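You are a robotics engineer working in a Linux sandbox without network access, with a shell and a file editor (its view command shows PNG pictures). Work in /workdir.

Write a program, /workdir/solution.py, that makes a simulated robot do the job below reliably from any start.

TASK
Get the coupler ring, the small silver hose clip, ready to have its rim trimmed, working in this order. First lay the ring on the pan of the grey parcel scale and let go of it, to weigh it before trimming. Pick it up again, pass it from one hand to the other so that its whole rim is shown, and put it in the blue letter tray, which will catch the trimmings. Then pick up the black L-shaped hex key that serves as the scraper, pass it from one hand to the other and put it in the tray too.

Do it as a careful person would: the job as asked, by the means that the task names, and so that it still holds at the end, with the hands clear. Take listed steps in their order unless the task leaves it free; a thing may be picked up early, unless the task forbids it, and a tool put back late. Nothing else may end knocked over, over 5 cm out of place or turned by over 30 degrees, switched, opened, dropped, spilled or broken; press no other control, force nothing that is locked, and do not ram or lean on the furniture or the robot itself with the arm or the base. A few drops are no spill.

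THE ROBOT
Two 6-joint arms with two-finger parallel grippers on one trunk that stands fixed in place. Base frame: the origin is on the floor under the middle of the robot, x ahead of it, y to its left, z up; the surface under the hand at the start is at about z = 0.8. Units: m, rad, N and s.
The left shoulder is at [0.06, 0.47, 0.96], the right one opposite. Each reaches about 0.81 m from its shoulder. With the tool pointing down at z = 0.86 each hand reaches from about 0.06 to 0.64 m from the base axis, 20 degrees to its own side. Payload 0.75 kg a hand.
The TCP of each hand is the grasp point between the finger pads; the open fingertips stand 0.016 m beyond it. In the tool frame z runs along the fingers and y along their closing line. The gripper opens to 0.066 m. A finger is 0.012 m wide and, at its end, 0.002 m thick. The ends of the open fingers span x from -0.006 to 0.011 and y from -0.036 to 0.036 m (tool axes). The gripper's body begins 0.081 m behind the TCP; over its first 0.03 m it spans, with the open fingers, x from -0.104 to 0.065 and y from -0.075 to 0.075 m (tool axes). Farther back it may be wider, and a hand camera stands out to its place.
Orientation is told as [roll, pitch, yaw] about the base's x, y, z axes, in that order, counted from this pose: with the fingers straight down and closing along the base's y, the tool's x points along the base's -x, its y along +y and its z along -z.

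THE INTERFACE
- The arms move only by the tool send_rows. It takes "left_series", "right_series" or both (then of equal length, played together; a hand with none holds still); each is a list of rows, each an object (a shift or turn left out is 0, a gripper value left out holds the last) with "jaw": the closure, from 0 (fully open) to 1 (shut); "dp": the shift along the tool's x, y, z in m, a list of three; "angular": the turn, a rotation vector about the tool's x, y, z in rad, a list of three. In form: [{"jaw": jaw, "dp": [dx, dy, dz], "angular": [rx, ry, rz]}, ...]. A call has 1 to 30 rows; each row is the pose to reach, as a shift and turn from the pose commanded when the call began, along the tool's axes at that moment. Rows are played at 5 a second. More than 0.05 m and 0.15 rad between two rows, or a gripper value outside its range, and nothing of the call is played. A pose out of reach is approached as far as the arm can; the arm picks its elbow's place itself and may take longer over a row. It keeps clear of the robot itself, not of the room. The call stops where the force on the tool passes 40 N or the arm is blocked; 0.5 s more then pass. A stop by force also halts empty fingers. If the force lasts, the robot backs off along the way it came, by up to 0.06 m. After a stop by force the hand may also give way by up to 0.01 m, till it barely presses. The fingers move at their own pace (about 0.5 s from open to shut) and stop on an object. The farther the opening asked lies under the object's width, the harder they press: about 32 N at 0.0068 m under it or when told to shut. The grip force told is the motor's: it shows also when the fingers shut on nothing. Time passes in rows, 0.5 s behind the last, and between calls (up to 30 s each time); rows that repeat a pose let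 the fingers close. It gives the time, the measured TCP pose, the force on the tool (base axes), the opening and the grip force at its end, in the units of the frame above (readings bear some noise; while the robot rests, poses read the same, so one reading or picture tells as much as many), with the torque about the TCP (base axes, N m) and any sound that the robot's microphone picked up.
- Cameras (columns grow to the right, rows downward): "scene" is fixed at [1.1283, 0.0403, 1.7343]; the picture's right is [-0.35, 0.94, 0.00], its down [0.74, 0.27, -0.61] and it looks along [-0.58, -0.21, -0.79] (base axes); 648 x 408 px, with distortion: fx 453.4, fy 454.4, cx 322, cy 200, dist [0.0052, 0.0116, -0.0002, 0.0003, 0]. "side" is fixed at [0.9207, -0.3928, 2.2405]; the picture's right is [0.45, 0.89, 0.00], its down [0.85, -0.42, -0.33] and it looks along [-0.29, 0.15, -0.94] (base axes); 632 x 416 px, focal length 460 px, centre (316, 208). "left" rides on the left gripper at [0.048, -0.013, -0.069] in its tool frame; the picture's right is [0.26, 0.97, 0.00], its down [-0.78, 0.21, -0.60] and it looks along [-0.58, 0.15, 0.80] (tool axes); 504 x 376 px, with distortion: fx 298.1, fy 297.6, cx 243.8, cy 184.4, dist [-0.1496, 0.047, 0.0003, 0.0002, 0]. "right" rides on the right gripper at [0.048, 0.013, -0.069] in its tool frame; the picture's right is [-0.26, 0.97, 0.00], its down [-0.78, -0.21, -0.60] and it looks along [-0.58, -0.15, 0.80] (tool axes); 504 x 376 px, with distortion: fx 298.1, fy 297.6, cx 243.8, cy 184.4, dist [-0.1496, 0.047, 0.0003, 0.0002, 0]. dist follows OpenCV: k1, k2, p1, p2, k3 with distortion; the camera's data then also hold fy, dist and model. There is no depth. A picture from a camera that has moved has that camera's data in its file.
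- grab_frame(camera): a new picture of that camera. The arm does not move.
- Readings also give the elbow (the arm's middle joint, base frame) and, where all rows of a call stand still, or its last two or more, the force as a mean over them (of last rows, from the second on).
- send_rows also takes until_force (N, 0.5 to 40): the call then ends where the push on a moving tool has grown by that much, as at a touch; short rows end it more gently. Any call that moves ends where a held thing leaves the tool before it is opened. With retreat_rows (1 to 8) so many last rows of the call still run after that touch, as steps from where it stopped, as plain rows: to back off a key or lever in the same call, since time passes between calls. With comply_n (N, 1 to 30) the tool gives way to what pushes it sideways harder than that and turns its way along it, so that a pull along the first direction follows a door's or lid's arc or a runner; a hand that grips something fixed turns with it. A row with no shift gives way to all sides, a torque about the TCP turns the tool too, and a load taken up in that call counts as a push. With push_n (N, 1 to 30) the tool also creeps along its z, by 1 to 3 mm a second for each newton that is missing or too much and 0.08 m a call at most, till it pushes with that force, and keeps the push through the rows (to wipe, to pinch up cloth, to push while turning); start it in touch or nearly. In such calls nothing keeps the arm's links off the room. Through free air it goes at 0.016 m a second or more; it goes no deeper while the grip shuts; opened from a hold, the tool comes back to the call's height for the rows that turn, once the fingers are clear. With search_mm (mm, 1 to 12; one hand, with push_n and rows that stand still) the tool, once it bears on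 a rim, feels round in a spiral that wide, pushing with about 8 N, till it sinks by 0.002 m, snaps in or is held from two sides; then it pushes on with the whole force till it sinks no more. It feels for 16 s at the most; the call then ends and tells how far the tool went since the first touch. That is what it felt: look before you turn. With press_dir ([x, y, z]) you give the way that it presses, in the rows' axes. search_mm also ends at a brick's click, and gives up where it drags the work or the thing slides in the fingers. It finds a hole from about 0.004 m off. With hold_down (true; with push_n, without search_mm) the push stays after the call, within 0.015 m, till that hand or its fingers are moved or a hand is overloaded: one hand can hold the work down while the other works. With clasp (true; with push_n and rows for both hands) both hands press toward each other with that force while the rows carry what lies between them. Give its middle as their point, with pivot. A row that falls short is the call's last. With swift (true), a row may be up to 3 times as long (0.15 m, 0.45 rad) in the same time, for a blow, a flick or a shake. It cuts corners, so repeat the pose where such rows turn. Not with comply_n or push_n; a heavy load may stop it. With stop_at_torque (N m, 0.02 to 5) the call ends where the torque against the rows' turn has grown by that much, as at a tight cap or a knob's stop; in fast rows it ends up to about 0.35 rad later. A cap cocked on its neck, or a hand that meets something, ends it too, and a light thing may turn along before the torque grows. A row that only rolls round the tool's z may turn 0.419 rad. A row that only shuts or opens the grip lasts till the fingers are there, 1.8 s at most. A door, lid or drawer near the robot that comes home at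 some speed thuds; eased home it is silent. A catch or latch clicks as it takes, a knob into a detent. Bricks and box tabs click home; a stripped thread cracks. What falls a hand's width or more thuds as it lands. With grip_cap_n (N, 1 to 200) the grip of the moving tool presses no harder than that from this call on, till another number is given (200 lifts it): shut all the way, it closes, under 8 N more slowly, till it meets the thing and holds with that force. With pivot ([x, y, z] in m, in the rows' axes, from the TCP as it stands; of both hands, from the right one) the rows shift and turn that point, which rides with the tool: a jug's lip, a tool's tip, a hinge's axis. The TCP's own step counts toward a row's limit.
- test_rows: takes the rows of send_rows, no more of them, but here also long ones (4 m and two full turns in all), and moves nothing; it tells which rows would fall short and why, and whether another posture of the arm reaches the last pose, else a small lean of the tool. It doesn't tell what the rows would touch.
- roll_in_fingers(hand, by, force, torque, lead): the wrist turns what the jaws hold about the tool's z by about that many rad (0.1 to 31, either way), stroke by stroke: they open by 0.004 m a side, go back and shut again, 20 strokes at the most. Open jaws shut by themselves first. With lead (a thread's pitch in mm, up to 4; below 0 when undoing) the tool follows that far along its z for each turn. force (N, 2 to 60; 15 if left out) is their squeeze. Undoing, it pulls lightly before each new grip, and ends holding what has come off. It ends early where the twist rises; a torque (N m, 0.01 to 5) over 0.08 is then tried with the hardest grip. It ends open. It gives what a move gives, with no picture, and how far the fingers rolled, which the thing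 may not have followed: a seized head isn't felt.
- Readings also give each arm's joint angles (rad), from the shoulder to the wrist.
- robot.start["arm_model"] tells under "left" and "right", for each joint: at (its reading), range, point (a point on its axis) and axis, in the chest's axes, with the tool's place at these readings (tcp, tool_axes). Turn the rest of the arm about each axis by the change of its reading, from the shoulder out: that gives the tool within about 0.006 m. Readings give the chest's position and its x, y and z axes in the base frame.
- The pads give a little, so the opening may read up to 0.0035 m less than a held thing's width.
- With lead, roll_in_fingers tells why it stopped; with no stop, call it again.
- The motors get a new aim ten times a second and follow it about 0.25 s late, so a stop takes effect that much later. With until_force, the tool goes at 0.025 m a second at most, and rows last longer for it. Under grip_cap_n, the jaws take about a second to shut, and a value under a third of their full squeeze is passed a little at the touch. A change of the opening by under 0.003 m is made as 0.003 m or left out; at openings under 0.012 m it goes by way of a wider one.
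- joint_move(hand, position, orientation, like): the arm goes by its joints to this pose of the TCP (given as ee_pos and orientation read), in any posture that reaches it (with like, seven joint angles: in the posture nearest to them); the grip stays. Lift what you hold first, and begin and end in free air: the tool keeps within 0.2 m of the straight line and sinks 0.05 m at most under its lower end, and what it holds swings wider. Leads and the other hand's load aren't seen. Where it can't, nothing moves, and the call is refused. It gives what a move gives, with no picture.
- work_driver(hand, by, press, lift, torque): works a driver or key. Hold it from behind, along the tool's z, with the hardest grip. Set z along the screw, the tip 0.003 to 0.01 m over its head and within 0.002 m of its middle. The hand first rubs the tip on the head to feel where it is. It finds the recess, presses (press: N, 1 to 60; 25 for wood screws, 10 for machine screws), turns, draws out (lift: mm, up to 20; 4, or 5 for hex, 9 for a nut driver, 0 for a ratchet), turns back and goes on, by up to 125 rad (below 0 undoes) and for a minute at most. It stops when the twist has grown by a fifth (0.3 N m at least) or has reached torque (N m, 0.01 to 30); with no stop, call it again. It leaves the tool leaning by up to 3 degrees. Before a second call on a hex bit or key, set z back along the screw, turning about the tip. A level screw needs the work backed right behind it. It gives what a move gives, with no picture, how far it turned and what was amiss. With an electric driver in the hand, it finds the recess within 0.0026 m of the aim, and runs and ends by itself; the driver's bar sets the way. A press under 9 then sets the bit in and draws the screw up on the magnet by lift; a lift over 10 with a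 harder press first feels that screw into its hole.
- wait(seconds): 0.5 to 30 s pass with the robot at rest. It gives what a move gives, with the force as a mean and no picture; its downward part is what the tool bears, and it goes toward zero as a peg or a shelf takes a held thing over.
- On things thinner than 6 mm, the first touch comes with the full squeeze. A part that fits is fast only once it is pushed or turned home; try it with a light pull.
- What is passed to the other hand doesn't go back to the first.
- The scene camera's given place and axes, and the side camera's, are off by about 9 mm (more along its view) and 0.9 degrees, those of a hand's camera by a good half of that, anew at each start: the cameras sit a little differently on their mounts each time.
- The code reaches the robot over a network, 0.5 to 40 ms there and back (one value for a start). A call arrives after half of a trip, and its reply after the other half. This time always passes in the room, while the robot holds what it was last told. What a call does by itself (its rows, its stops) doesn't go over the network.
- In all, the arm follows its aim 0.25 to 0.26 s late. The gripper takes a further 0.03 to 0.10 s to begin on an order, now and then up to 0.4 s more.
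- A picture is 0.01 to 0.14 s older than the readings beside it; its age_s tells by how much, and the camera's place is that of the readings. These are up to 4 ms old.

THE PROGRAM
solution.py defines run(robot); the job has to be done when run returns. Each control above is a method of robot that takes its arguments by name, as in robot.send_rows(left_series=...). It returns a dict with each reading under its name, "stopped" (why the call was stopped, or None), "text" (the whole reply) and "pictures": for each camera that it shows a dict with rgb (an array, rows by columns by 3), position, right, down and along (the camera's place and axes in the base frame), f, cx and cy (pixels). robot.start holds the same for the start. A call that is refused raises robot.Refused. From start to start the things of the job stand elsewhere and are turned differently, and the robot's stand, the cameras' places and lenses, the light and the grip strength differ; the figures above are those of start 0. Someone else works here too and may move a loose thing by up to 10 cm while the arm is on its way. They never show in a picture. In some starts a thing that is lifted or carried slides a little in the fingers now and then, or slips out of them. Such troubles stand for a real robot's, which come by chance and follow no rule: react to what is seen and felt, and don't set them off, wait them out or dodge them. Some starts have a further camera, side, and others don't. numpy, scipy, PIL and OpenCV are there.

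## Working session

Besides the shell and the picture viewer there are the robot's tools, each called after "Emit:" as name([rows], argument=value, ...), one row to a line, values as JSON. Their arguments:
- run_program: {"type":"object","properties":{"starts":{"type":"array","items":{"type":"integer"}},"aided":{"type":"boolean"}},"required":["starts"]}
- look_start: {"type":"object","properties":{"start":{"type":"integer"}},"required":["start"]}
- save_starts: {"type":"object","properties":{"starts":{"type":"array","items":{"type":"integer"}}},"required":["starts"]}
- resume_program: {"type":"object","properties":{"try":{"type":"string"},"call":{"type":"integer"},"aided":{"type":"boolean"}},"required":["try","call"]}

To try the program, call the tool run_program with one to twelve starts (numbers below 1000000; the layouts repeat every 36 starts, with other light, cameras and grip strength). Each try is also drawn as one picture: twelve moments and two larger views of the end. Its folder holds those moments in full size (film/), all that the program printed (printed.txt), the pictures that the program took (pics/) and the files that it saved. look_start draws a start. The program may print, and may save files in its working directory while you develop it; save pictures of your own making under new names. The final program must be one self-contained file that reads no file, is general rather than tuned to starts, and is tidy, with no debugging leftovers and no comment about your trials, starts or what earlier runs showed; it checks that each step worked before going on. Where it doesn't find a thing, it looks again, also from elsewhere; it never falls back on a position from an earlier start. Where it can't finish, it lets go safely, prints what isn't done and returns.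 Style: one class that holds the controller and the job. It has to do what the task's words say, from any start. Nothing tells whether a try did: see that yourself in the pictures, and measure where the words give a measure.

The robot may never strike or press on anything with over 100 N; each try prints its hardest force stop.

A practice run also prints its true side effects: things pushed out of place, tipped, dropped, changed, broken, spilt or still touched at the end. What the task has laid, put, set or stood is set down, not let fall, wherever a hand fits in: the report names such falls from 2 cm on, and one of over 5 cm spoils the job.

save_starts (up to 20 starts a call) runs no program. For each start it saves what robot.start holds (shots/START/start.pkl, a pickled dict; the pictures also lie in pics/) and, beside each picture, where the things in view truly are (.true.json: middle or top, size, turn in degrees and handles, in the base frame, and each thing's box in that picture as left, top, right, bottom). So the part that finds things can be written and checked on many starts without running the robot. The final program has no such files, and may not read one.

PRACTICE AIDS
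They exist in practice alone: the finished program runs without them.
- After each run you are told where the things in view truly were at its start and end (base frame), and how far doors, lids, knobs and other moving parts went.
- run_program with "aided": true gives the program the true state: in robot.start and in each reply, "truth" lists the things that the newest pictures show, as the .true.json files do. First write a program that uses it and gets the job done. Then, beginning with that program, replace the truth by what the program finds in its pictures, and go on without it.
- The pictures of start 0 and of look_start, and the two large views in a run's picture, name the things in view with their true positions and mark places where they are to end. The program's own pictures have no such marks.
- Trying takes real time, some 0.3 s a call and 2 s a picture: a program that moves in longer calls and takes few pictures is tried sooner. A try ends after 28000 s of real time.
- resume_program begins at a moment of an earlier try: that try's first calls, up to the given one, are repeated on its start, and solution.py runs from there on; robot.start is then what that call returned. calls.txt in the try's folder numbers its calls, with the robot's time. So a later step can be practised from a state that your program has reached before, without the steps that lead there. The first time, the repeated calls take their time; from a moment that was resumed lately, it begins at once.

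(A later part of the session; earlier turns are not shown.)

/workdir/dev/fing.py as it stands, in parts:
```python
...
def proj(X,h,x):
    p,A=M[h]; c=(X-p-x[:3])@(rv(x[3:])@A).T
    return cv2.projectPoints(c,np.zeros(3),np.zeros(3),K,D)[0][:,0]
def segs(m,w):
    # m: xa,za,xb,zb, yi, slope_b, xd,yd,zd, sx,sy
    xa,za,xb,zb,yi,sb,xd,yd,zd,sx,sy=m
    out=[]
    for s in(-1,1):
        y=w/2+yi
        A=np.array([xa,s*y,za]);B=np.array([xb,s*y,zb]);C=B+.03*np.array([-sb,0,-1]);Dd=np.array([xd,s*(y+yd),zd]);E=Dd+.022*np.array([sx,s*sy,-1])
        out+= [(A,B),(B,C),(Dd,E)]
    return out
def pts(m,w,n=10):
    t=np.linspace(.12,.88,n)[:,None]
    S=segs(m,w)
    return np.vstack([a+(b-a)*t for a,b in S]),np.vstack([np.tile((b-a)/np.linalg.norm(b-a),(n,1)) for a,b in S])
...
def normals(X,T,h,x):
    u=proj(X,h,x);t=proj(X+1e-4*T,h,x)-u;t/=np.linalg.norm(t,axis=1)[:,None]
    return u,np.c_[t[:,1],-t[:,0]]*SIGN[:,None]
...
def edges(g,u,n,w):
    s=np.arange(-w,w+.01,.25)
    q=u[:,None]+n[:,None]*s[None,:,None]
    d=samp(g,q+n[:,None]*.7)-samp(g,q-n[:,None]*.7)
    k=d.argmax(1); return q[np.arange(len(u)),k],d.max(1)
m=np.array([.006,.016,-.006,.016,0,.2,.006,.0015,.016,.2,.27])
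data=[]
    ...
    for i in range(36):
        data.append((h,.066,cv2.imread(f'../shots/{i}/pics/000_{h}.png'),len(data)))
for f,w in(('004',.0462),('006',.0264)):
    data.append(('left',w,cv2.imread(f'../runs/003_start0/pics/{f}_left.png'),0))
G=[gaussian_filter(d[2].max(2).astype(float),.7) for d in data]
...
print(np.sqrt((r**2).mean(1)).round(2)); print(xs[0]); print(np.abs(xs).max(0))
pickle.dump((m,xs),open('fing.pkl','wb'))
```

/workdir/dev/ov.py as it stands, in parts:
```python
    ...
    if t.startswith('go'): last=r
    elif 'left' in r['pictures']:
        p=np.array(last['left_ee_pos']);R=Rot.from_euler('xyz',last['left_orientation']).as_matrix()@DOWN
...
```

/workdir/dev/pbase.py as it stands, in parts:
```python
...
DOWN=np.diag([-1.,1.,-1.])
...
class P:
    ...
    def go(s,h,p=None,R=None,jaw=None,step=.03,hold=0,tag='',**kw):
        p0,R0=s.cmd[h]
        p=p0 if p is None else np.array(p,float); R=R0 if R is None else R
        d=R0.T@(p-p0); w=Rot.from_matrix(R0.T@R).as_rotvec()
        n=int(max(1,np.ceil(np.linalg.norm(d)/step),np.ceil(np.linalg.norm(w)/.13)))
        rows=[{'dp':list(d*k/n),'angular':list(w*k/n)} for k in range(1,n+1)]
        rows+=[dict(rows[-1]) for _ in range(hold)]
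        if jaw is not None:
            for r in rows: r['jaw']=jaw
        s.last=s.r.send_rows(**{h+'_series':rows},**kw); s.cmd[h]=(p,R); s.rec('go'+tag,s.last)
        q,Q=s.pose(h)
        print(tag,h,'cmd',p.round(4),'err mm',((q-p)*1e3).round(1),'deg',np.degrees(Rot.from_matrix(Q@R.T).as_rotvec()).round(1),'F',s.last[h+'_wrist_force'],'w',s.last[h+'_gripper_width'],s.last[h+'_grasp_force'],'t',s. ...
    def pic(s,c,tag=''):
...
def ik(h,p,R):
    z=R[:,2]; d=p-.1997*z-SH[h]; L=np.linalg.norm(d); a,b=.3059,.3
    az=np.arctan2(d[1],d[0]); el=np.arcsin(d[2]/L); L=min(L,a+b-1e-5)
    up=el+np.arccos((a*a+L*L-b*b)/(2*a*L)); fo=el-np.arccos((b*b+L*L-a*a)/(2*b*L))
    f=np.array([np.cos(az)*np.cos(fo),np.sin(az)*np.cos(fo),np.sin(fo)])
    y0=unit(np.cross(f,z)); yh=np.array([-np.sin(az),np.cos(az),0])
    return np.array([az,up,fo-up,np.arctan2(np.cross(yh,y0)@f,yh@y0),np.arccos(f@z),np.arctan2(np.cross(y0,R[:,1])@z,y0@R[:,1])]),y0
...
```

View /workdir/v/h8.png

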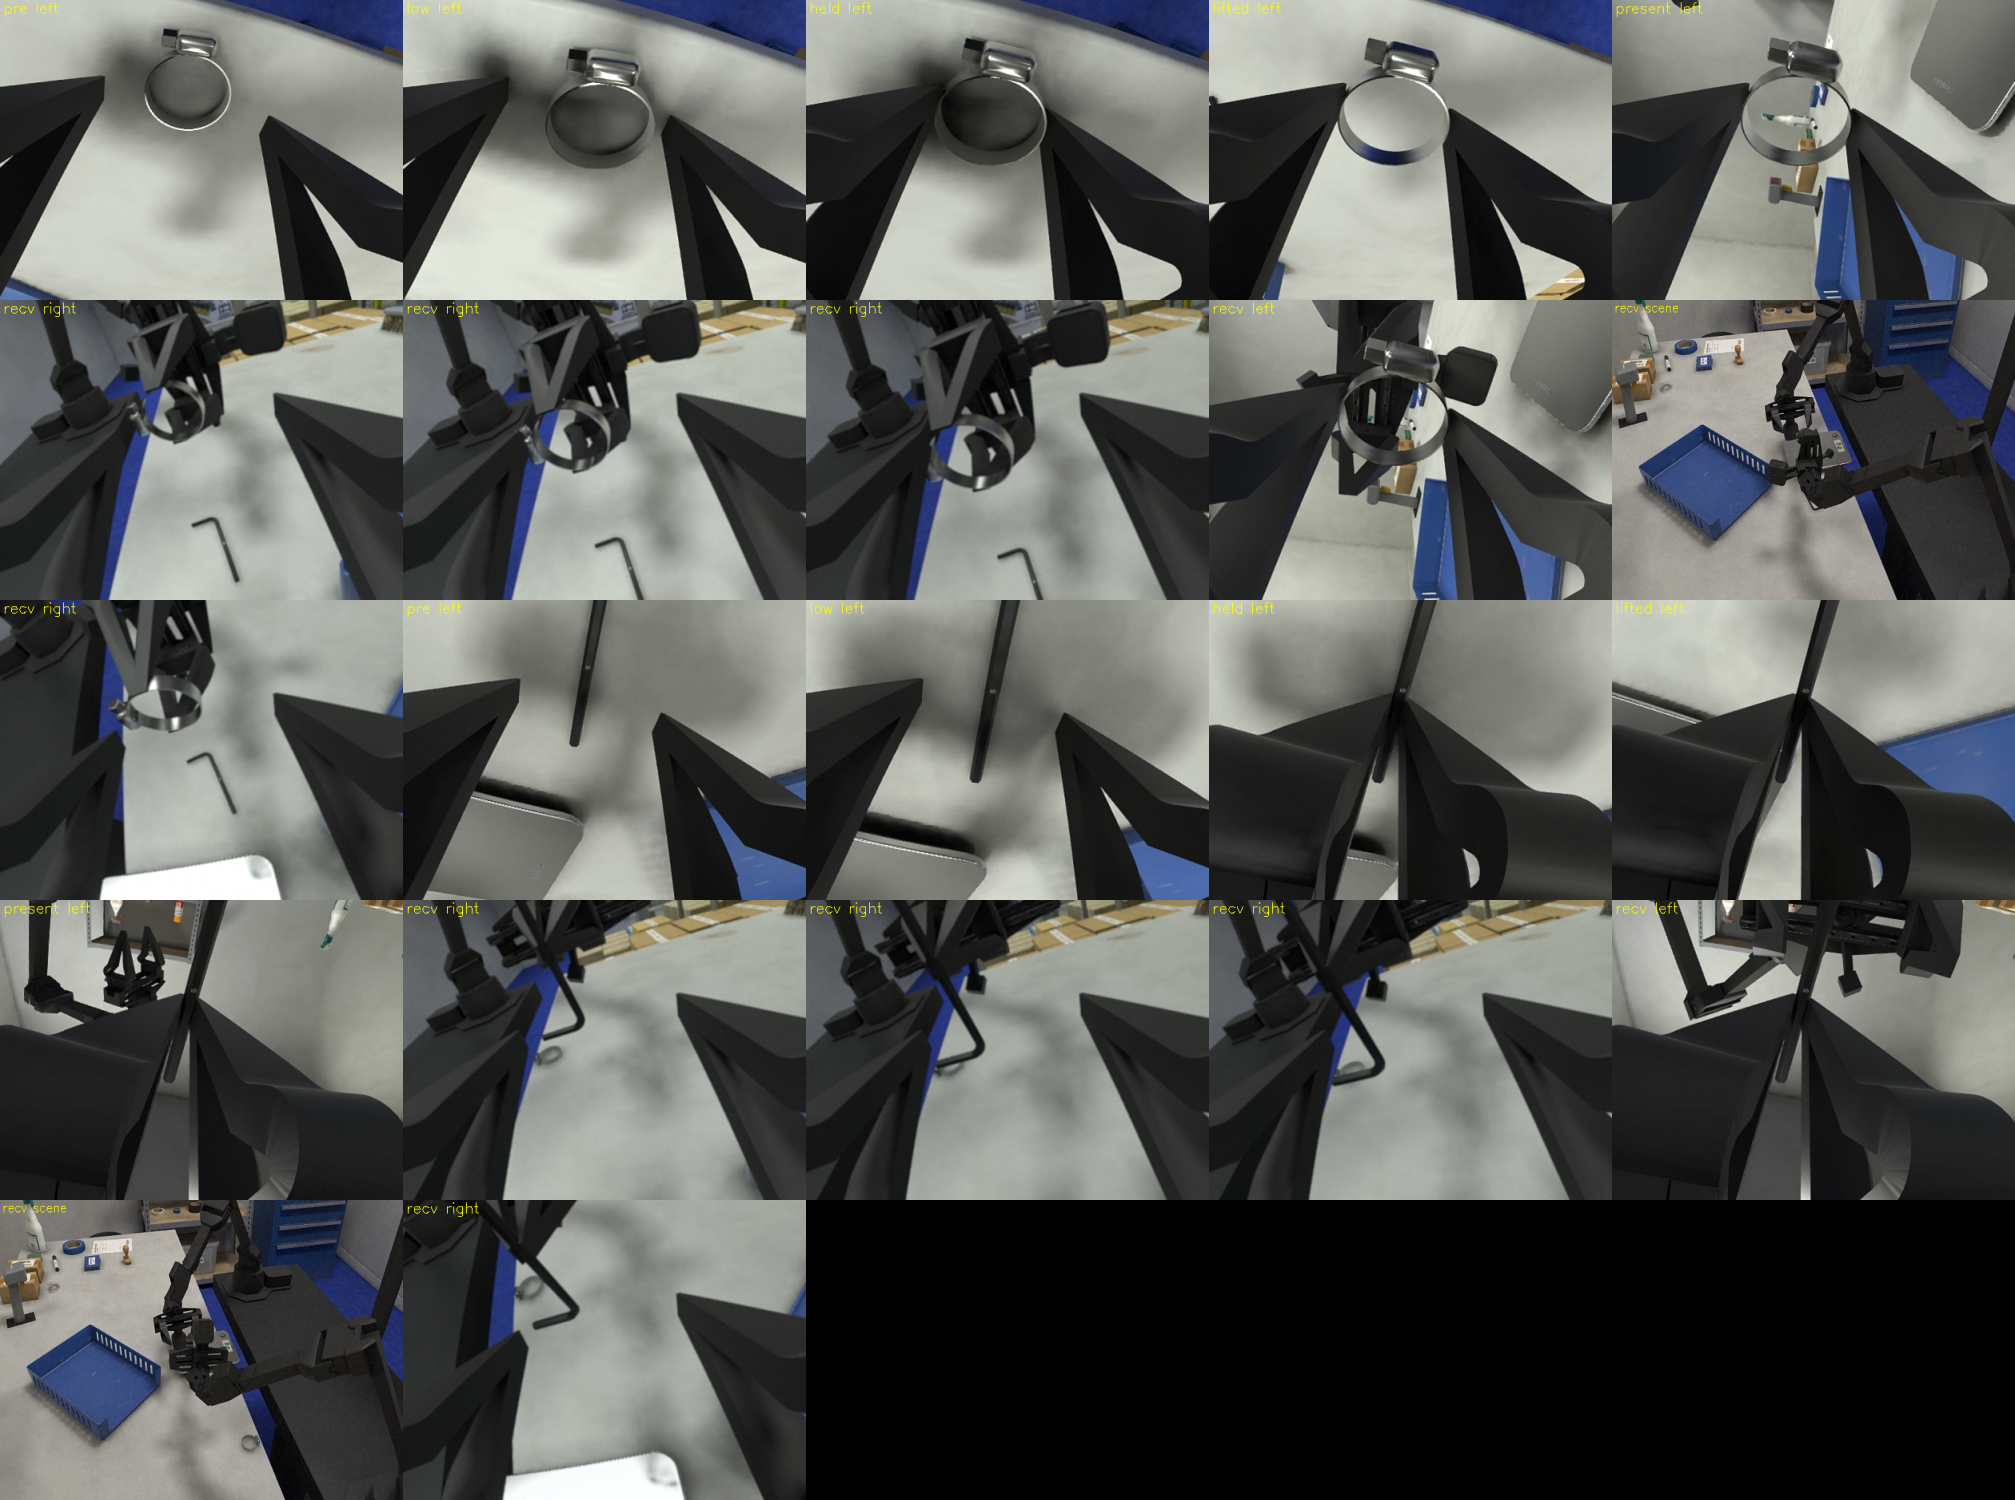

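View /workdir/v/h5.png

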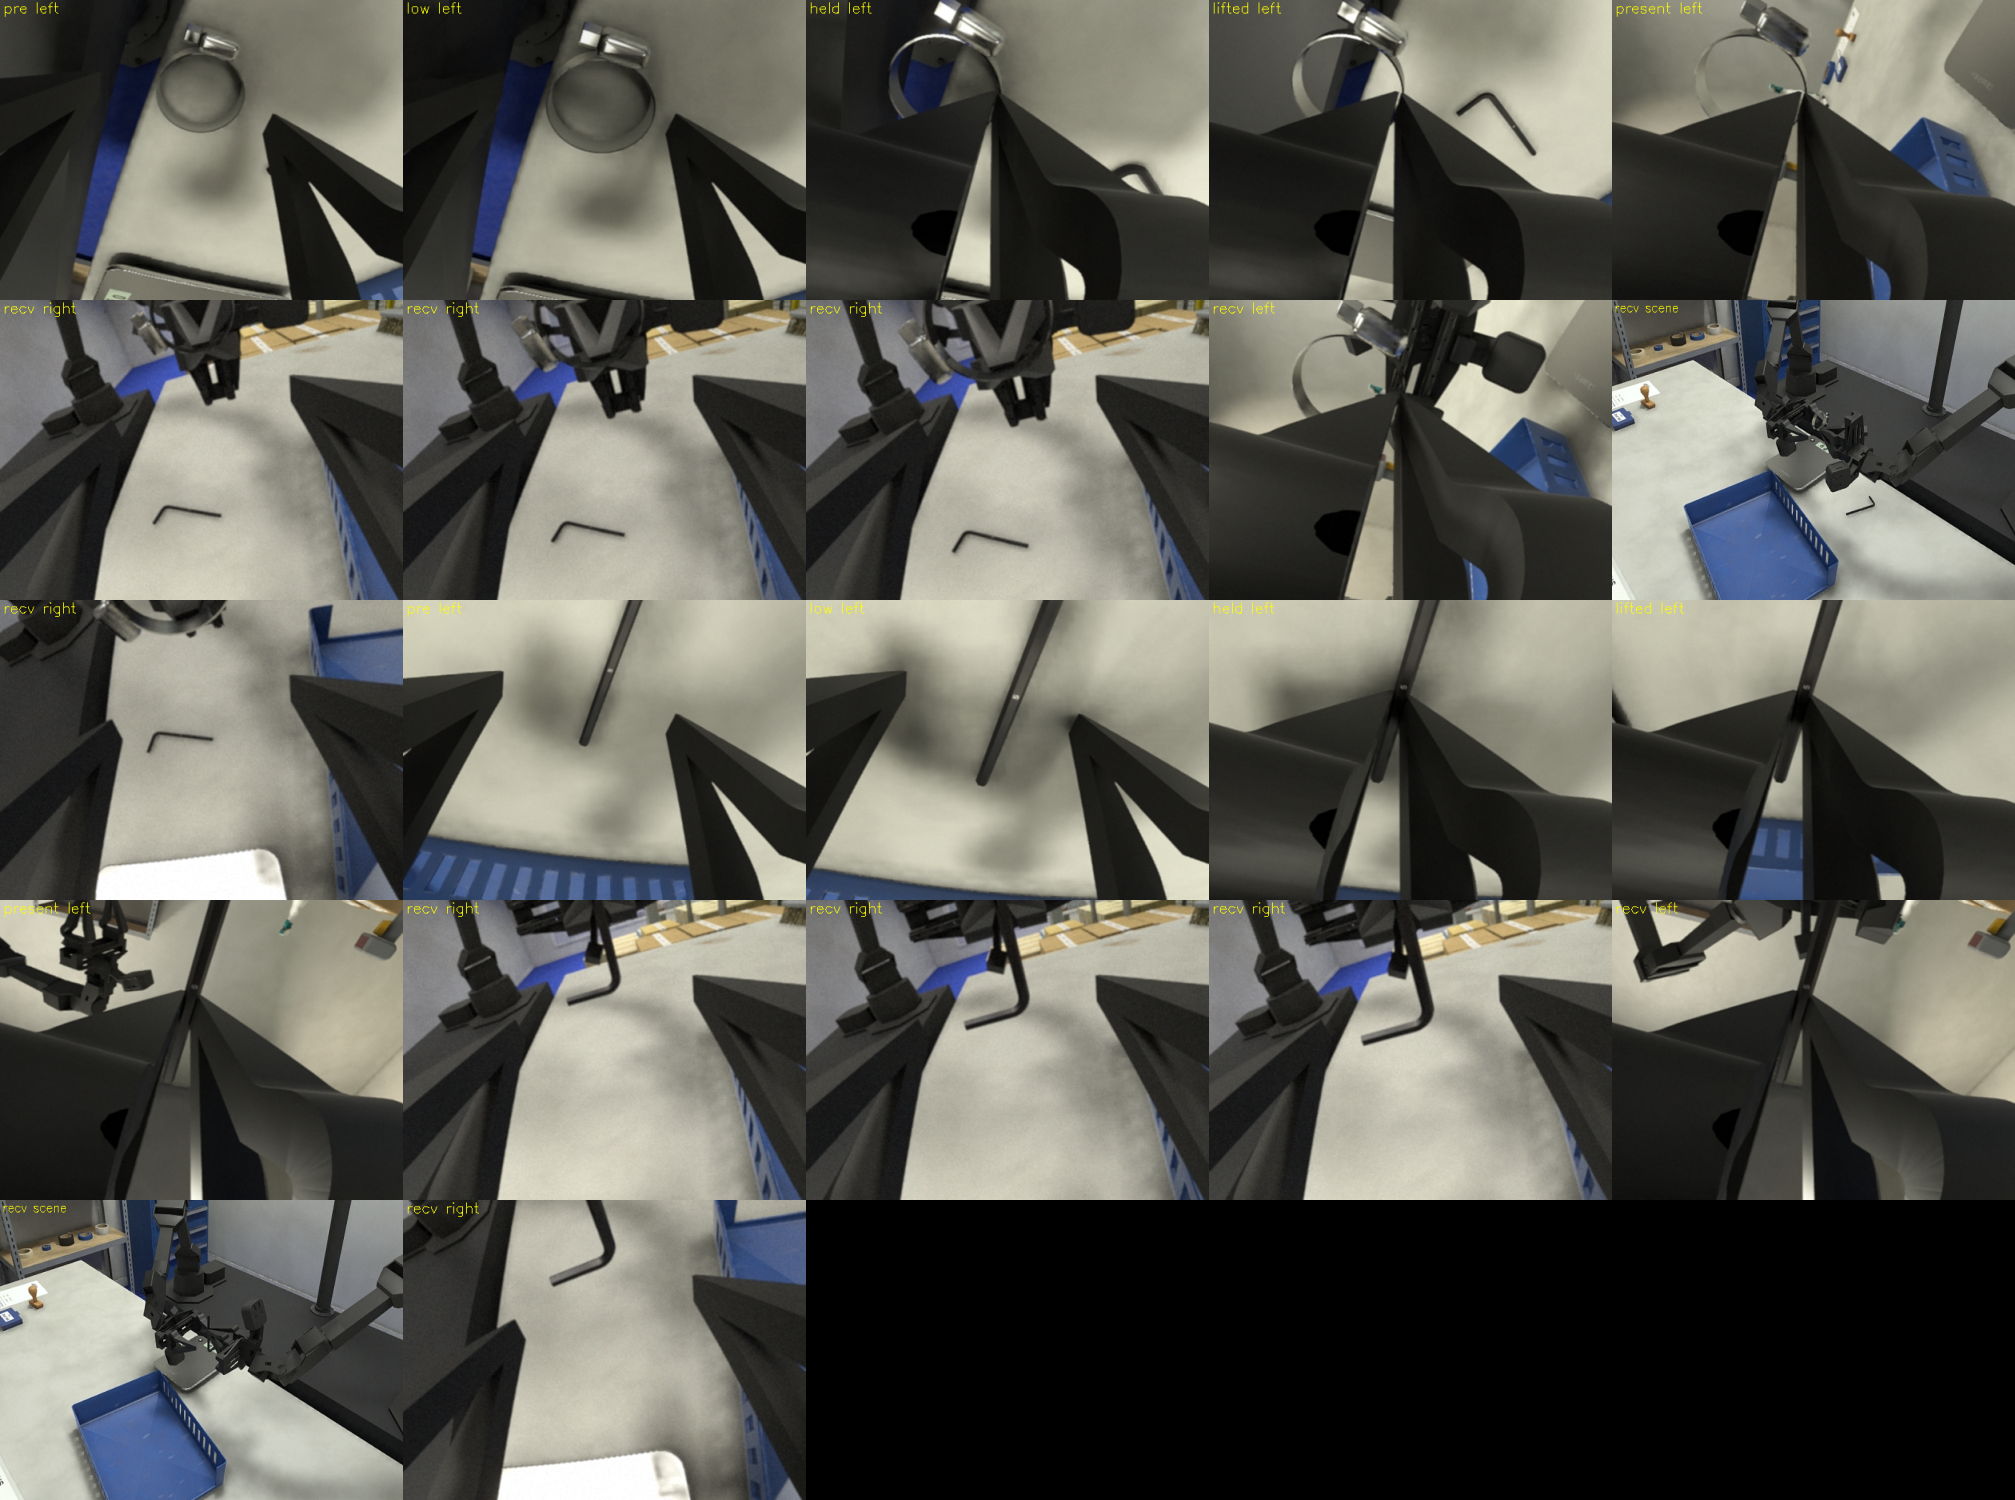

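```bash
cd /workdir; python3 - <<'E'
import pickle,numpy as np
for st in (5,8):
    L=pickle.load(open(f'runs/004_start{st}/log.pkl','rb'))
    seen=set()
    for i,(t,r,c) in enumerate(L):
        x=[l for l in r['text'].split('\n') if not l.startswith(('clock','left_','right_','chest','left joints allow','right joints allow','taken'))]
        if x: print(st,i,t,x)
E
grep -A1 "'name'" runs/004_start*/printed.txt | grep name | cut -c1-260; sed -n 62,85p runs/004_start8/printed.txt | cut -c1-200
```

```text
5 27 godown ["left hand out of reach, approached as far as the arm can: row 1 (row 1: the arm would meet the robot's body; short by 0.003 m and 0.0 rad)"]
5 28 godown ["left hand out of reach, approached as far as the arm can: row 1 (row 1: the arm would meet the robot's body; short by 0.003 m and 0.0 rad)"]
5 29 godown ["left hand out of reach, approached as far as the arm can: row 1 (row 1: the arm would meet the robot's body; short by 0.003 m and 0.0 rad)"]
5 60 go ['heard: thud']
8 59 go ['stops so far: 1, the hardest at 40 N', 'stopped in row 1 (left hand): the force on the tool passed its limit at 40 N (the readings are from after the stop); the commanded pose is now the measured one']
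8 60 go ['stops so far: 1, the hardest at 40 N']
8 61 go ['stops so far: 1, the hardest at 40 N']
8 62 go ['stops so far: 1, the hardest at 40 N']
8 63 go settle ['stops so far: 1, the hardest at 40 N']
8 64 go settle ['stops so far: 1, the hardest at 40 N']
8 65 go settle ['stops so far: 1, the hardest at 40 N']
8 67 godown ['stops so far: 1, the hardest at 40 N']
8 68 godown ['stops so far: 1, the hardest at 40 N']
8 69 godown ['stops so far: 1, the hardest at 40 N']
8 70 godown ['stops so far: 1, the hardest at 40 N']
8 71 godown ['stops so far: 1, the hardest at 40 N']
8 72 godown ['stops so far: 1, the hardest at 40 N']
8 73 godown ['stops so far: 1, the hardest at 40 N']
8 75 goshut ['stops so far: 1, the hardest at 40 N']
8 77 go ['stops so far: 1, the hardest at 40 N']
8 79 go ['stops so far: 1, the hardest at 40 N']
8 80 go ['stops so far: 1, the hardest at 40 N']
8 81 go ['stops so far: 1, the hardest at 40 N']
8 83 go ['stops so far: 1, the hardest at 40 N']
8 84 go ['stops so far: 1, the hardest at 40 N']
8 85 go ['stops so far: 1, the hardest at 40 N']
8 87 go ['stops so far: 1, the hardest at 40 N']
8 89 go ['stops so far: 1, the hardest at 40 N']
8 93 go ['stops so far: 1, the hardest at 40 N']
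8 94 go ['stops so far: 1, the hardest at 40 N']
8 96 go ['stops so far: 1, the hardest at 40 N']
8 97 go ['stops so far: 1, the hardest at 40 N']
8 98 go ['stops so far: 1, the hardest at 40 N']
8 99 go ['stops so far: 1, the hardest at 40 N']
8 100 go ['stops so far: 1, the hardest at 40 N']
8 101 go ['stops so far: 1, the hardest at 40 N']
8 102 go ['stops so far: 1, the hardest at 40 N']
8 103 go ['stops so far: 1, the hardest at 40 N']
8 104 go ['stops so far: 1, the hardest at 40 N']
8 105 go ['stops so far: 1, the hardest at 40 N']
runs/004_start5/printed.txt:{'name': 'hose clip', 'centre': [0.198, 0.111, 0.912], 'size': [0.042, 0.049, 0.012], 'yaw': 170.0, 'tilt': 1, 'foot_top_z': [0.906, 0.919]} (array([0.222 , 0.1112, 0.9294]), array([[-0.10052834,  0.99476489, -0.01835416],
runs/004_start5/printed.txt:{'name': 'hose clip', 'centre': [0.42, -0.003, 1.041], 'size': [0.042, 0.049, 0.012], 'yaw': -175.0, 'tilt': 89, 'foot_top_z': [1.014, 1.068]} (array([0.4171, 0.0116, 1.02  ]), array([[-0.9999855 , -0.00498218, -0.0020439 ],
runs/004_start5/printed.txt:{'name': 'hex key', 'centre': [0.325, 0.074, 0.896], 'size': [0.095, 0.036, 0.005], 'yaw': 159.0, 'tilt': 3, 'foot_top_z': [0.891, 0.901], 'handles': [[0.34, 0.085, 0.896]]} (array([0.3463, 0.0877, 0.9075]), array([[-0.919259  ,  0.
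runs/004_start5/printed.txt:{'name': 'hex key', 'centre': [0.413, 0.003, 1.013], 'size': [0.095, 0.036, 0.005], 'yaw': -170.0, 'tilt': 90, 'foot_top_z': [0.965, 1.061], 'handles': [[0.428, 0.005, 1.022]]} (array([0.4191, 0.0131, 1.022 ]), array([[-0.00261205, 
runs/004_start8/printed.txt:{'name': 'hose clip', 'centre': [0.282, 0.194, 0.906], 'size': [0.042, 0.049, 0.012], 'yaw': -90.0, 'tilt': 3, 'foot_top_z': [0.898, 0.914]} (array([0.2827, 0.1939, 0.9172]), array([[-0.99752727, -0.06737839, -0.01998747],
runs/004_start8/printed.txt:{'name': 'hose clip', 'centre': [0.402, -0.005, 0.992], 'size': [0.042, 0.049, 0.012], 'yaw': -153.0, 'tilt': 88, 'foot_top_z': [0.969, 1.014]} (array([0.4201, 0.0136, 1.0012]), array([[-0.9999795 , -0.00403383,  0.00497268],
runs/004_start8/printed.txt:{'name': 'hex key', 'centre': [0.383, 0.011, 0.917], 'size': [0.095, 0.036, 0.005], 'yaw': 99.0, 'tilt': 1, 'foot_top_z': [0.914, 0.92], 'handles': [[0.399, 0.004, 0.917]]} (array([0.3986, 0.0015, 0.9319]), array([[-0.19650115,  0.9
runs/004_start8/printed.txt:{'name': 'hex key', 'centre': [0.391, -0.007, 0.991], 'size': [0.095, 0.036, 0.005], 'yaw': 1.0, 'tilt': 89, 'foot_top_z': [0.942, 1.04], 'handles': [[0.406, -0.009, 1.002]]} (array([0.4193, 0.0135, 1.0148]), array([[ 0.01749632,  0
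 settle left cmd [3.986e-01 5.000e-04 8.375e-01] err mm [ 2.1  1.3 12.2] deg [-0.7 -0.4 -0.6] F [-18.4, 26.5, -1.5] w 0.0566 0.0 t 88.5 None
    left to go [0.3 0.2 0.3]
down left cmd [3.986e-01 5.000e-04 8.275e-01] err mm [ 2.5  0.8 16.3] deg [-0.8 -0.6 -0.6] F [4.3, -5.7, 5.5] w 0.0566 0.1 t 89.2 None
down left cmd [3.986e-01 5.000e-04 8.175e-01] err mm [ 2.6  0.4 16.5] deg [-0.9 -0.6 -0.6] F [4.3, -5.3, 4.6] w 0.0566 0.1 t 90.0 None
down left cmd [3.986e-01 5.000e-04 8.145e-01] err mm [ 2.2  0.9 15.9] deg [-0.8 -0.6 -0.6] F [4.1, -5.6, 5.5] w 0.0566 0.0 t 90.7 None
down left cmd [3.986e-01 5.000e-04 8.115e-01] err mm [ 2.   1.1 15.2] deg [-0.7 -0.4 -0.6] F [-1.0, 1.2, 4.9] w 0.0566 0.0 t 91.5 None
down left cmd [3.986e-01 5.000e-04 8.085e-01] err mm [ 2.7  0.8 14.2] deg [-0.7 -0.5 -0.2] F [2.7, -2.5, 4.9] w 0.0566 0.1 t 92.5 None
down left cmd [3.986e-01 5.000e-04 8.055e-01] err mm [ 2.   0.9 14. ] deg [-0.6 -0.7 -0.2] F [5.0, -7.6, 4.1] w 0.0566 0.0 t 93.2 None
down left cmd [3.986e-01 5.000e-04 8.025e-01] err mm [ 2.   1.  16.6] deg [-0.6 -0.7 -0.2] F [-5.2, 7.7, 6.6] w 0.0566 0.1 t 94.0 None
shut left cmd [3.986e-01 5.000e-04 8.025e-01] err mm [-1.9 -1.5 15.4] deg [-0.6 -0.2 -0.4] F [-11.3, 12.8, 6.1] w 0.0046 21.9 t 95.1 None
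 left cmd [3.986e-01 5.000e-04 9.225e-01] err mm [-0.   1.   9.4] deg [-0.4 -0.2 -0.1] F [-9.2, 11.9, -0.7] w 0.0046 21.7 t 96.5 None
{'name': 'hex key', 'centre': [0.383, 0.011, 0.917], 'size': [0.095, 0.036, 0.005], 'yaw': 99.0, 'tilt': 1, 'foot_top_z': [0.914, 0.92], 'handles': [[0.399, 0.004, 0.917]]} (array([0.3986, 0.0015, 0.9
       [ 0.98046229,  0.19655077,  0.00784175],
       [ 0.00899988, -0.00499978, -0.999947  ]]))
 left cmd [0.42  0.012 1.   ] err mm [-0.7  1.5 14.8] dq mrad [  4.  28.   8.  25.  -2. -23.] q [-0.62  0.86 -1.48 -1.96  1.09  2.32] [0.618, 0.518, 0.0, 1.682, 1.963, 1.091, -2.318] F [-0.4, -0.6, 4.
{'name': 'hex key', 'centre': [0.391, -0.007, 0.991], 'size': [0.095, 0.036, 0.005], 'yaw': 1.0, 'tilt': 89, 'foot_top_z': [0.942, 1.04], 'handles': [[0.406, -0.009, 1.002]]} (array([0.4193, 0.0135, 1
       [-0.00324878, -0.00936037, -0.99995091],
       [-0.99984165,  0.01752605,  0.00308437]]))
 right cmd [ 0.42 -0.1   0.97] err mm [-1.3 -3.1 -3.8] dq mrad [ -5.   1. -14.  -3.  -1.  -6.] q [ 0.44  0.87 -1.72  1.91  1.28  0.68] [0.436, 0.506, 0.0, 1.916, 1.908, 1.281, 0.675] F [-11.4, -5.1, 4
 right cmd [ 0.42 -0.07  0.97] err mm [-1.8 -3.5 -2.6] dq mrad [ -6.   1. -13.  -2.   9.   0.] q [ 0.5   0.84 -1.66  1.95  1.24  0.69] [0.503, 0.538, 0.0, 1.855, 1.953, 1.239, 0.693] F [-10.6, -6.2, 4
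 right cmd [ 0.42 -0.04  0.97] err mm [-0.9 -4.  -2.2] dq mrad [ -7.   3. -14.  -3.   7.   2.] q [ 0.56  0.8  -1.59  1.99  1.18  0.71] [0.562, 0.571, 0.0, 1.784, 1.988, 1.183, 0.712] F [-10.6, -8.0, 4
 right cmd [ 0.42  -0.025  0.97 ] err mm [-0.1 -2.7 -2.8] dq mrad [-5. -1. -8. -2.  6.  3.] q [ 0.59  0.78 -1.54  2.01  1.15  0.72] [0.593, 0.595, 0.0, 1.742, 2.007, 1.155, 0.723] F [-10.2, -7.6, 5.5]
 right cmd [ 0.42 -0.07  0.97] err mm [  0.9   0.8 -19.3] dq mrad [  2. -40.   0.   9.  -2.   4.] q [ 0.51  0.8  -1.65  1.96  1.23  0.7 ] [0.51, 0.579, 0.0, 1.84, 1.962, 1.229, 0.698] F [11.5, 7.9, -9
 right cmd [ 0.42 -0.05  1.  ] err mm [  0.4  -2.2 -23.9] dq mrad [ -5. -38. -17.  19.   1. -12.] q [ 0.59  0.97 -1.47  1.34  0.87  1.35] [0.585, 0.405, 0.0, 1.669, 1.344, 0.876, 1.344] F [1.1, -0.2, 
```

```bash
cd /workdir/dev; cat > fing2.py <<'E'
exec(open('fing.py').read().split('def segs')[0])
def segs(m,w):
    out=[]
    for k,s in enumerate((-1,1)):
        xa,za,xb,zb,yi,sb,sby,xd,yd,zd,sx,sy=m[12*k:12*k+12] if len(m)>12 else m
        y=w/2+yi
        A=np.array([xa,s*y,za]);B=np.array([xb,s*y,zb]);C=B+.03*np.array([-sb,s*sby,-1]);Dd=np.array([xd,s*(y+yd),zd]);E=Dd+.022*np.array([sx,s*sy,-1])
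        out+= [(A,B),(B,C),(Dd,E)]
    return out
exec('def pts'+open('fing.py').read().split('def pts')[1].split('m=np.array([.006')[0])
m0,xs=pickle.load(open('fing.pkl','rb'))
m=np.array([.0095,.0175,-.0015,.0175,0.0002,.175,0,.0095,.0012,.0175,.2,.27])
data=[]
for h in M:
    for i in range(36):
        data.append((h,.066,cv2.imread(f'../shots/{i}/pics/000_{h}.png'),len(data)))
for f,w in(('004',.0462),('006',.0264)):
    data.append(('left',w,cv2.imread(f'../runs/003_start0/pics/{f}_left.png'),0))
for st in (5,8):
    L=pickle.load(open(f'../runs/004_start{st}/log.pkl','rb'))
    for t,r,c in L:
        if t=='go': last=r
        if t=='picfing':
            (h,p),=r['pictures'].items(); w=last[h+'_gripper_width']
            if w>.02: data.append((h,w,p['rgb'],st+36*(h=='right')))
G=[gaussian_filter(d[2].max(2).astype(float),.6) for d in data]
for it,w_ in enumerate((8,5,3,2,2)):
    obs=[]
    for j,(h,w,im,k) in enumerate(data):
        X,T=pts(m,w);u,n=normals(X,T,h,xs[k]); q,c=edges(G[j],u,n,w_); obs.append((q,n,c>8))
    def r1(mm,x,j):
        h,w,im,k=data[j];q,n,ok=obs[j]
        return ((proj(pts(mm,w)[0],h,x)-q)*n).sum(1)*ok
    nm=len(m)
    for gn in range(4):
        N=nm+432;H=np.zeros((N,N));g=np.zeros(N);rr=[]
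        for j,d in enumerate(data):
            k=d[3];r=r1(m,xs[k],j);rr.append(r)
            J=np.array([(r1(m+1e-6*e,xs[k],j)-r)/1e-6 for e in np.eye(nm)]+[(r1(m,xs[k]+1e-6*e,j)-r)/1e-6 for e in np.eye(6)]).T
            W=1/(.5**2)/(1+(r/.6)**2); idx=np.r_[np.arange(nm),nm+6*k+np.arange(6)]
            H[np.ix_(idx,idx)]+=J.T@(J*W[:,None]); g[idx]+=J.T@(W*r)
        pr=np.tile(1/np.r_[[.004]*3,[.006]*3]**2,72); H[nm:,nm:]+=np.diag(pr); g[nm:]+=pr*xs.ravel()
        for a,b in((1,3),(1,9),(0,7)):
            v=np.zeros(N);v[a]=1;v[b]=-1;H+=np.outer(v,v)/1e-4**2;g+=v*(m[a]-m[b])/1e-4**2
        dx=-np.linalg.solve(H,g); m=m+dx[:nm]; xs=xs+dx[nm:].reshape(72,6)
    r=np.array(rr)
    print(m.round(5),'med',np.median(abs(r)),'xs',xs.mean(0).round(4),xs.std(0).round(4))
print(np.median(abs(r),1).round(2)); print(np.abs(xs).max(0))
pickle.dump((m,xs),open('fing2.pkl','wb'))
E
time python3 fing2.py
```

```text
[ 8.8000e-03  1.6480e-02 -1.0800e-03  1.6560e-02 -9.0000e-05  3.2275e-01
  7.9170e-02  8.8000e-03  1.5900e-03  1.6530e-02  2.0403e-01  4.0017e-01] med 0.12239604696529224 xs [ 0.      0.0005 -0.     -0.     -0.001  -0.0009] [0.0043 0.0033 0.0055 0.0034 0.0037 0.005 ]
[ 8.6500e-03  1.6620e-02 -1.1300e-03  1.6670e-02 -4.0000e-05  3.4788e-01
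  9.2480e-02  8.6500e-03  2.0300e-03  1.6630e-02  2.0380e-01  4.2498e-01] med 0.10844278622489995 xs [ 0.      0.0005 -0.      0.0002 -0.0008 -0.0009] [0.0043 0.0033 0.0055 0.0038 0.0037 0.0048]
[ 8.6600e-03  1.6620e-02 -1.1400e-03  1.6670e-02 -4.0000e-05  3.4786e-01
  9.2830e-02  8.6600e-03  2.0300e-03  1.6620e-02  2.0261e-01  4.2889e-01] med 0.06267688440665617 xs [ 0.      0.0005 -0.      0.0002 -0.0009 -0.0009] [0.0043 0.0033 0.0055 0.0036 0.0036 0.0049]
[ 8.6400e-03  1.6610e-02 -1.1400e-03  1.6670e-02 -5.0000e-05  3.4809e-01
  9.2960e-02  8.6400e-03  2.0600e-03  1.6610e-02  2.0414e-01  4.2509e-01] med 0.036150755748945614 xs [ 0.      0.0005 -0.      0.0002 -0.0009 -0.0009] [0.0043 0.0033 0.0055 0.0036 0.0036 0.0049]
[ 8.6500e-03  1.6620e-02 -1.1500e-03  1.6680e-02 -4.0000e-05  3.4818e-01
  9.2950e-02  8.6500e-03  2.0200e-03  1.6620e-02  2.0293e-01  4.2882e-01] med 0.03408661987197592 xs [ 0.      0.0005 -0.      0.0002 -0.001  -0.0009] [0.0043 0.0033 0.0055 0.0037 0.0037 0.0048]
[0.24 0.02 0.03 0.02 0.01 0.03 0.05 0.03 0.02 0.03 0.05 0.02 0.01 0.03
 0.02 0.05 0.04 0.03 0.04 0.04 0.02 0.04 0.03 0.05 0.03 0.05 0.05 0.02
 0.02 0.03 0.04 0.02 0.01 0.02 0.05 0.02 0.02 0.02 0.02 0.02 0.04 0.01
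 0.02 0.05 0.06 0.01 0.04 0.02 0.01 0.05 0.02 0.05 0.01 0.03 0.03 0.04
 0.02 0.13 0.02 0.04 0.17 0.22 0.02 0.02 0.02 0.03 0.05 0.07 0.04 0.01
 0.06 0.03 0.03 0.37 0.24 0.24 0.25 0.24 0.24 0.24 0.23 0.25]
[0.01186448 0.00830703 0.01188354 0.0082668  0.01149505 0.01367664]
real	0m9.340s
user	0m7.589s
sys	0m0.618s
```

```bash
cd /workdir/dev; cat > lag.py <<'E'
exec(open('pbase.py').read())
np.set_printoptions(linewidth=200,suppress=True)
for run,hands in (('003_start0',['left']),('004_start5',['left','right']),('004_start8',['left','right'])):
    L=pickle.load(open(f'../runs/{run}/log.pkl','rb'))
    for h in hands:
        prev=None;D=[]
        for t,r,c in L:
            if not t.startswith('go'): continue
            if (h+' hand' in r['text']): break
            p=np.array(r[h+'_ee_pos']);R=Rot.from_euler('xyz',r[h+'_orientation']).as_matrix()@DOWN
            q=ik(h,p,R)[0];a=ik(h,*c[h])[0]
            if prev is not None: D.append((q-prev,a-q))
            prev=q
        D=np.array(D)*1e3
        print(run,h)
        for j in range(6):
            print('  j',j,'pos',D[(D[:,0,j]>6),1,j].round().astype(int),'neg',D[D[:,0,j]<-6,1,j].round().astype(int))
E
python3 lag.py
```

```text
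003_start0 left
  j 0 pos [3] neg []
  j 1 pos [25 24] neg [-17 -17 -14 -16 -19 -18 -18 -18 -17 -17 -17]
  j 2 pos [ 7  0 19] neg [  0  -6  -6   0 -10  -7  -2  -2]
  j 3 pos [0] neg []
  j 4 pos [ 2 14] neg [ -1  -5  -2   2   3 -16  -5  -3  -4  -5  -7  -4  -5  -4  -6  -7]
  j 5 pos [  7  -3  -3 -16 -34] neg [-9 -3  3]
004_start5 left
  j 0 pos [] neg [-7  0]
  j 1 pos [-17] neg [-17 -15  -9 -12 -10 -10]
  j 2 pos [] neg [-1 -8 -3]
  j 3 pos [-4] neg [-7]
  j 4 pos [6] neg [ 0 -7  3 -5 -5 -5 -5]
  j 5 pos [5 5] neg []
004_start5 right
  j 0 pos [ 4  5  5  3  5 11  5  6  4  5  3  9] neg [-3  3 -7 -5  4  2 -4 -7 11]
  j 1 pos [ 12  32  31  20  12  31  34 -15  24  17] neg [-13 -16 -10  -7  -6 -13 -15 -16 -10 -15 -15]
  j 2 pos [14  8  7  6  7  8 13  6 12 14  7 11] neg [ 0 -8 -8 -3 11 -2 -9 -5  7]
  j 3 pos [ 0  7  6  6  5 -4  6 10  9  9  7  0] neg [ -4  -1 -15 -11  -1  -8 -12 -15  -9]
  j 4 pos [3 7 5 5 3 7 8 9] neg [-2 -8 -6 -7 -5 -9  8 -2 -7 -6 -6 -7  2]
  j 5 pos [ 3  3 -1  2  2  3  3  4 -2 -1  1  5] neg [-5 -5 -2 -1  4 -8 -9  4  1]
004_start8 left
  j 0 pos [-2  2  1] neg [-2 -8 -9 -9]
  j 1 pos [20 22 17] neg [-18 -15 -15 -14 -11 -12 -12  -9 -13  -9 -21 -21]
  j 2 pos [15  3 15  7] neg [-4  0 -2  0 -6  0]
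  j 3 pos [12 10  9] neg [ 0  1 -4]
  j 4 pos [12  8  8  5  6] neg [ -5   0  -5  -7  -5  -7  -4  -6  -6  -1  -9 -10 -12  -5]
  j 5 pos [-3 -4 -1  8] neg [ -1  -9 -15  -8]
004_start8 right
  j 0 pos [ 5  7  2  2  3 14  5  6  7  5  5 12] neg [ 4  9 -5 -2  9  8 -2  0 10]
  j 1 pos [14 32 27 13 11 40 38  0 28 21] neg [ -9 -15 -15 -12 -10 -11   0  -1  -1  -3   1]
  j 2 pos [12 15 11  9 10 11 14 13 14  8 17 15] neg [-6 -8 -9 -1 18 -6  0 -2 14]
  j 3 pos [-10   5   6   5   4   3  -4   3   3   2   3   2   1] neg [ -6  -6 -19 -15  -9 -19 -14 -16]
  j 4 pos [0 5 1 3 1 2 2 9] neg [ -7 -14  -8  -4  -4  -3   6  -7  -9  -7  -6  -1   0]
  j 5 pos [ 7 -1  1 -1  1 -2  2  6  0 -2 -3 12] neg [ 2 -7 -4  2  4 -4 -7 -1 -3]
```

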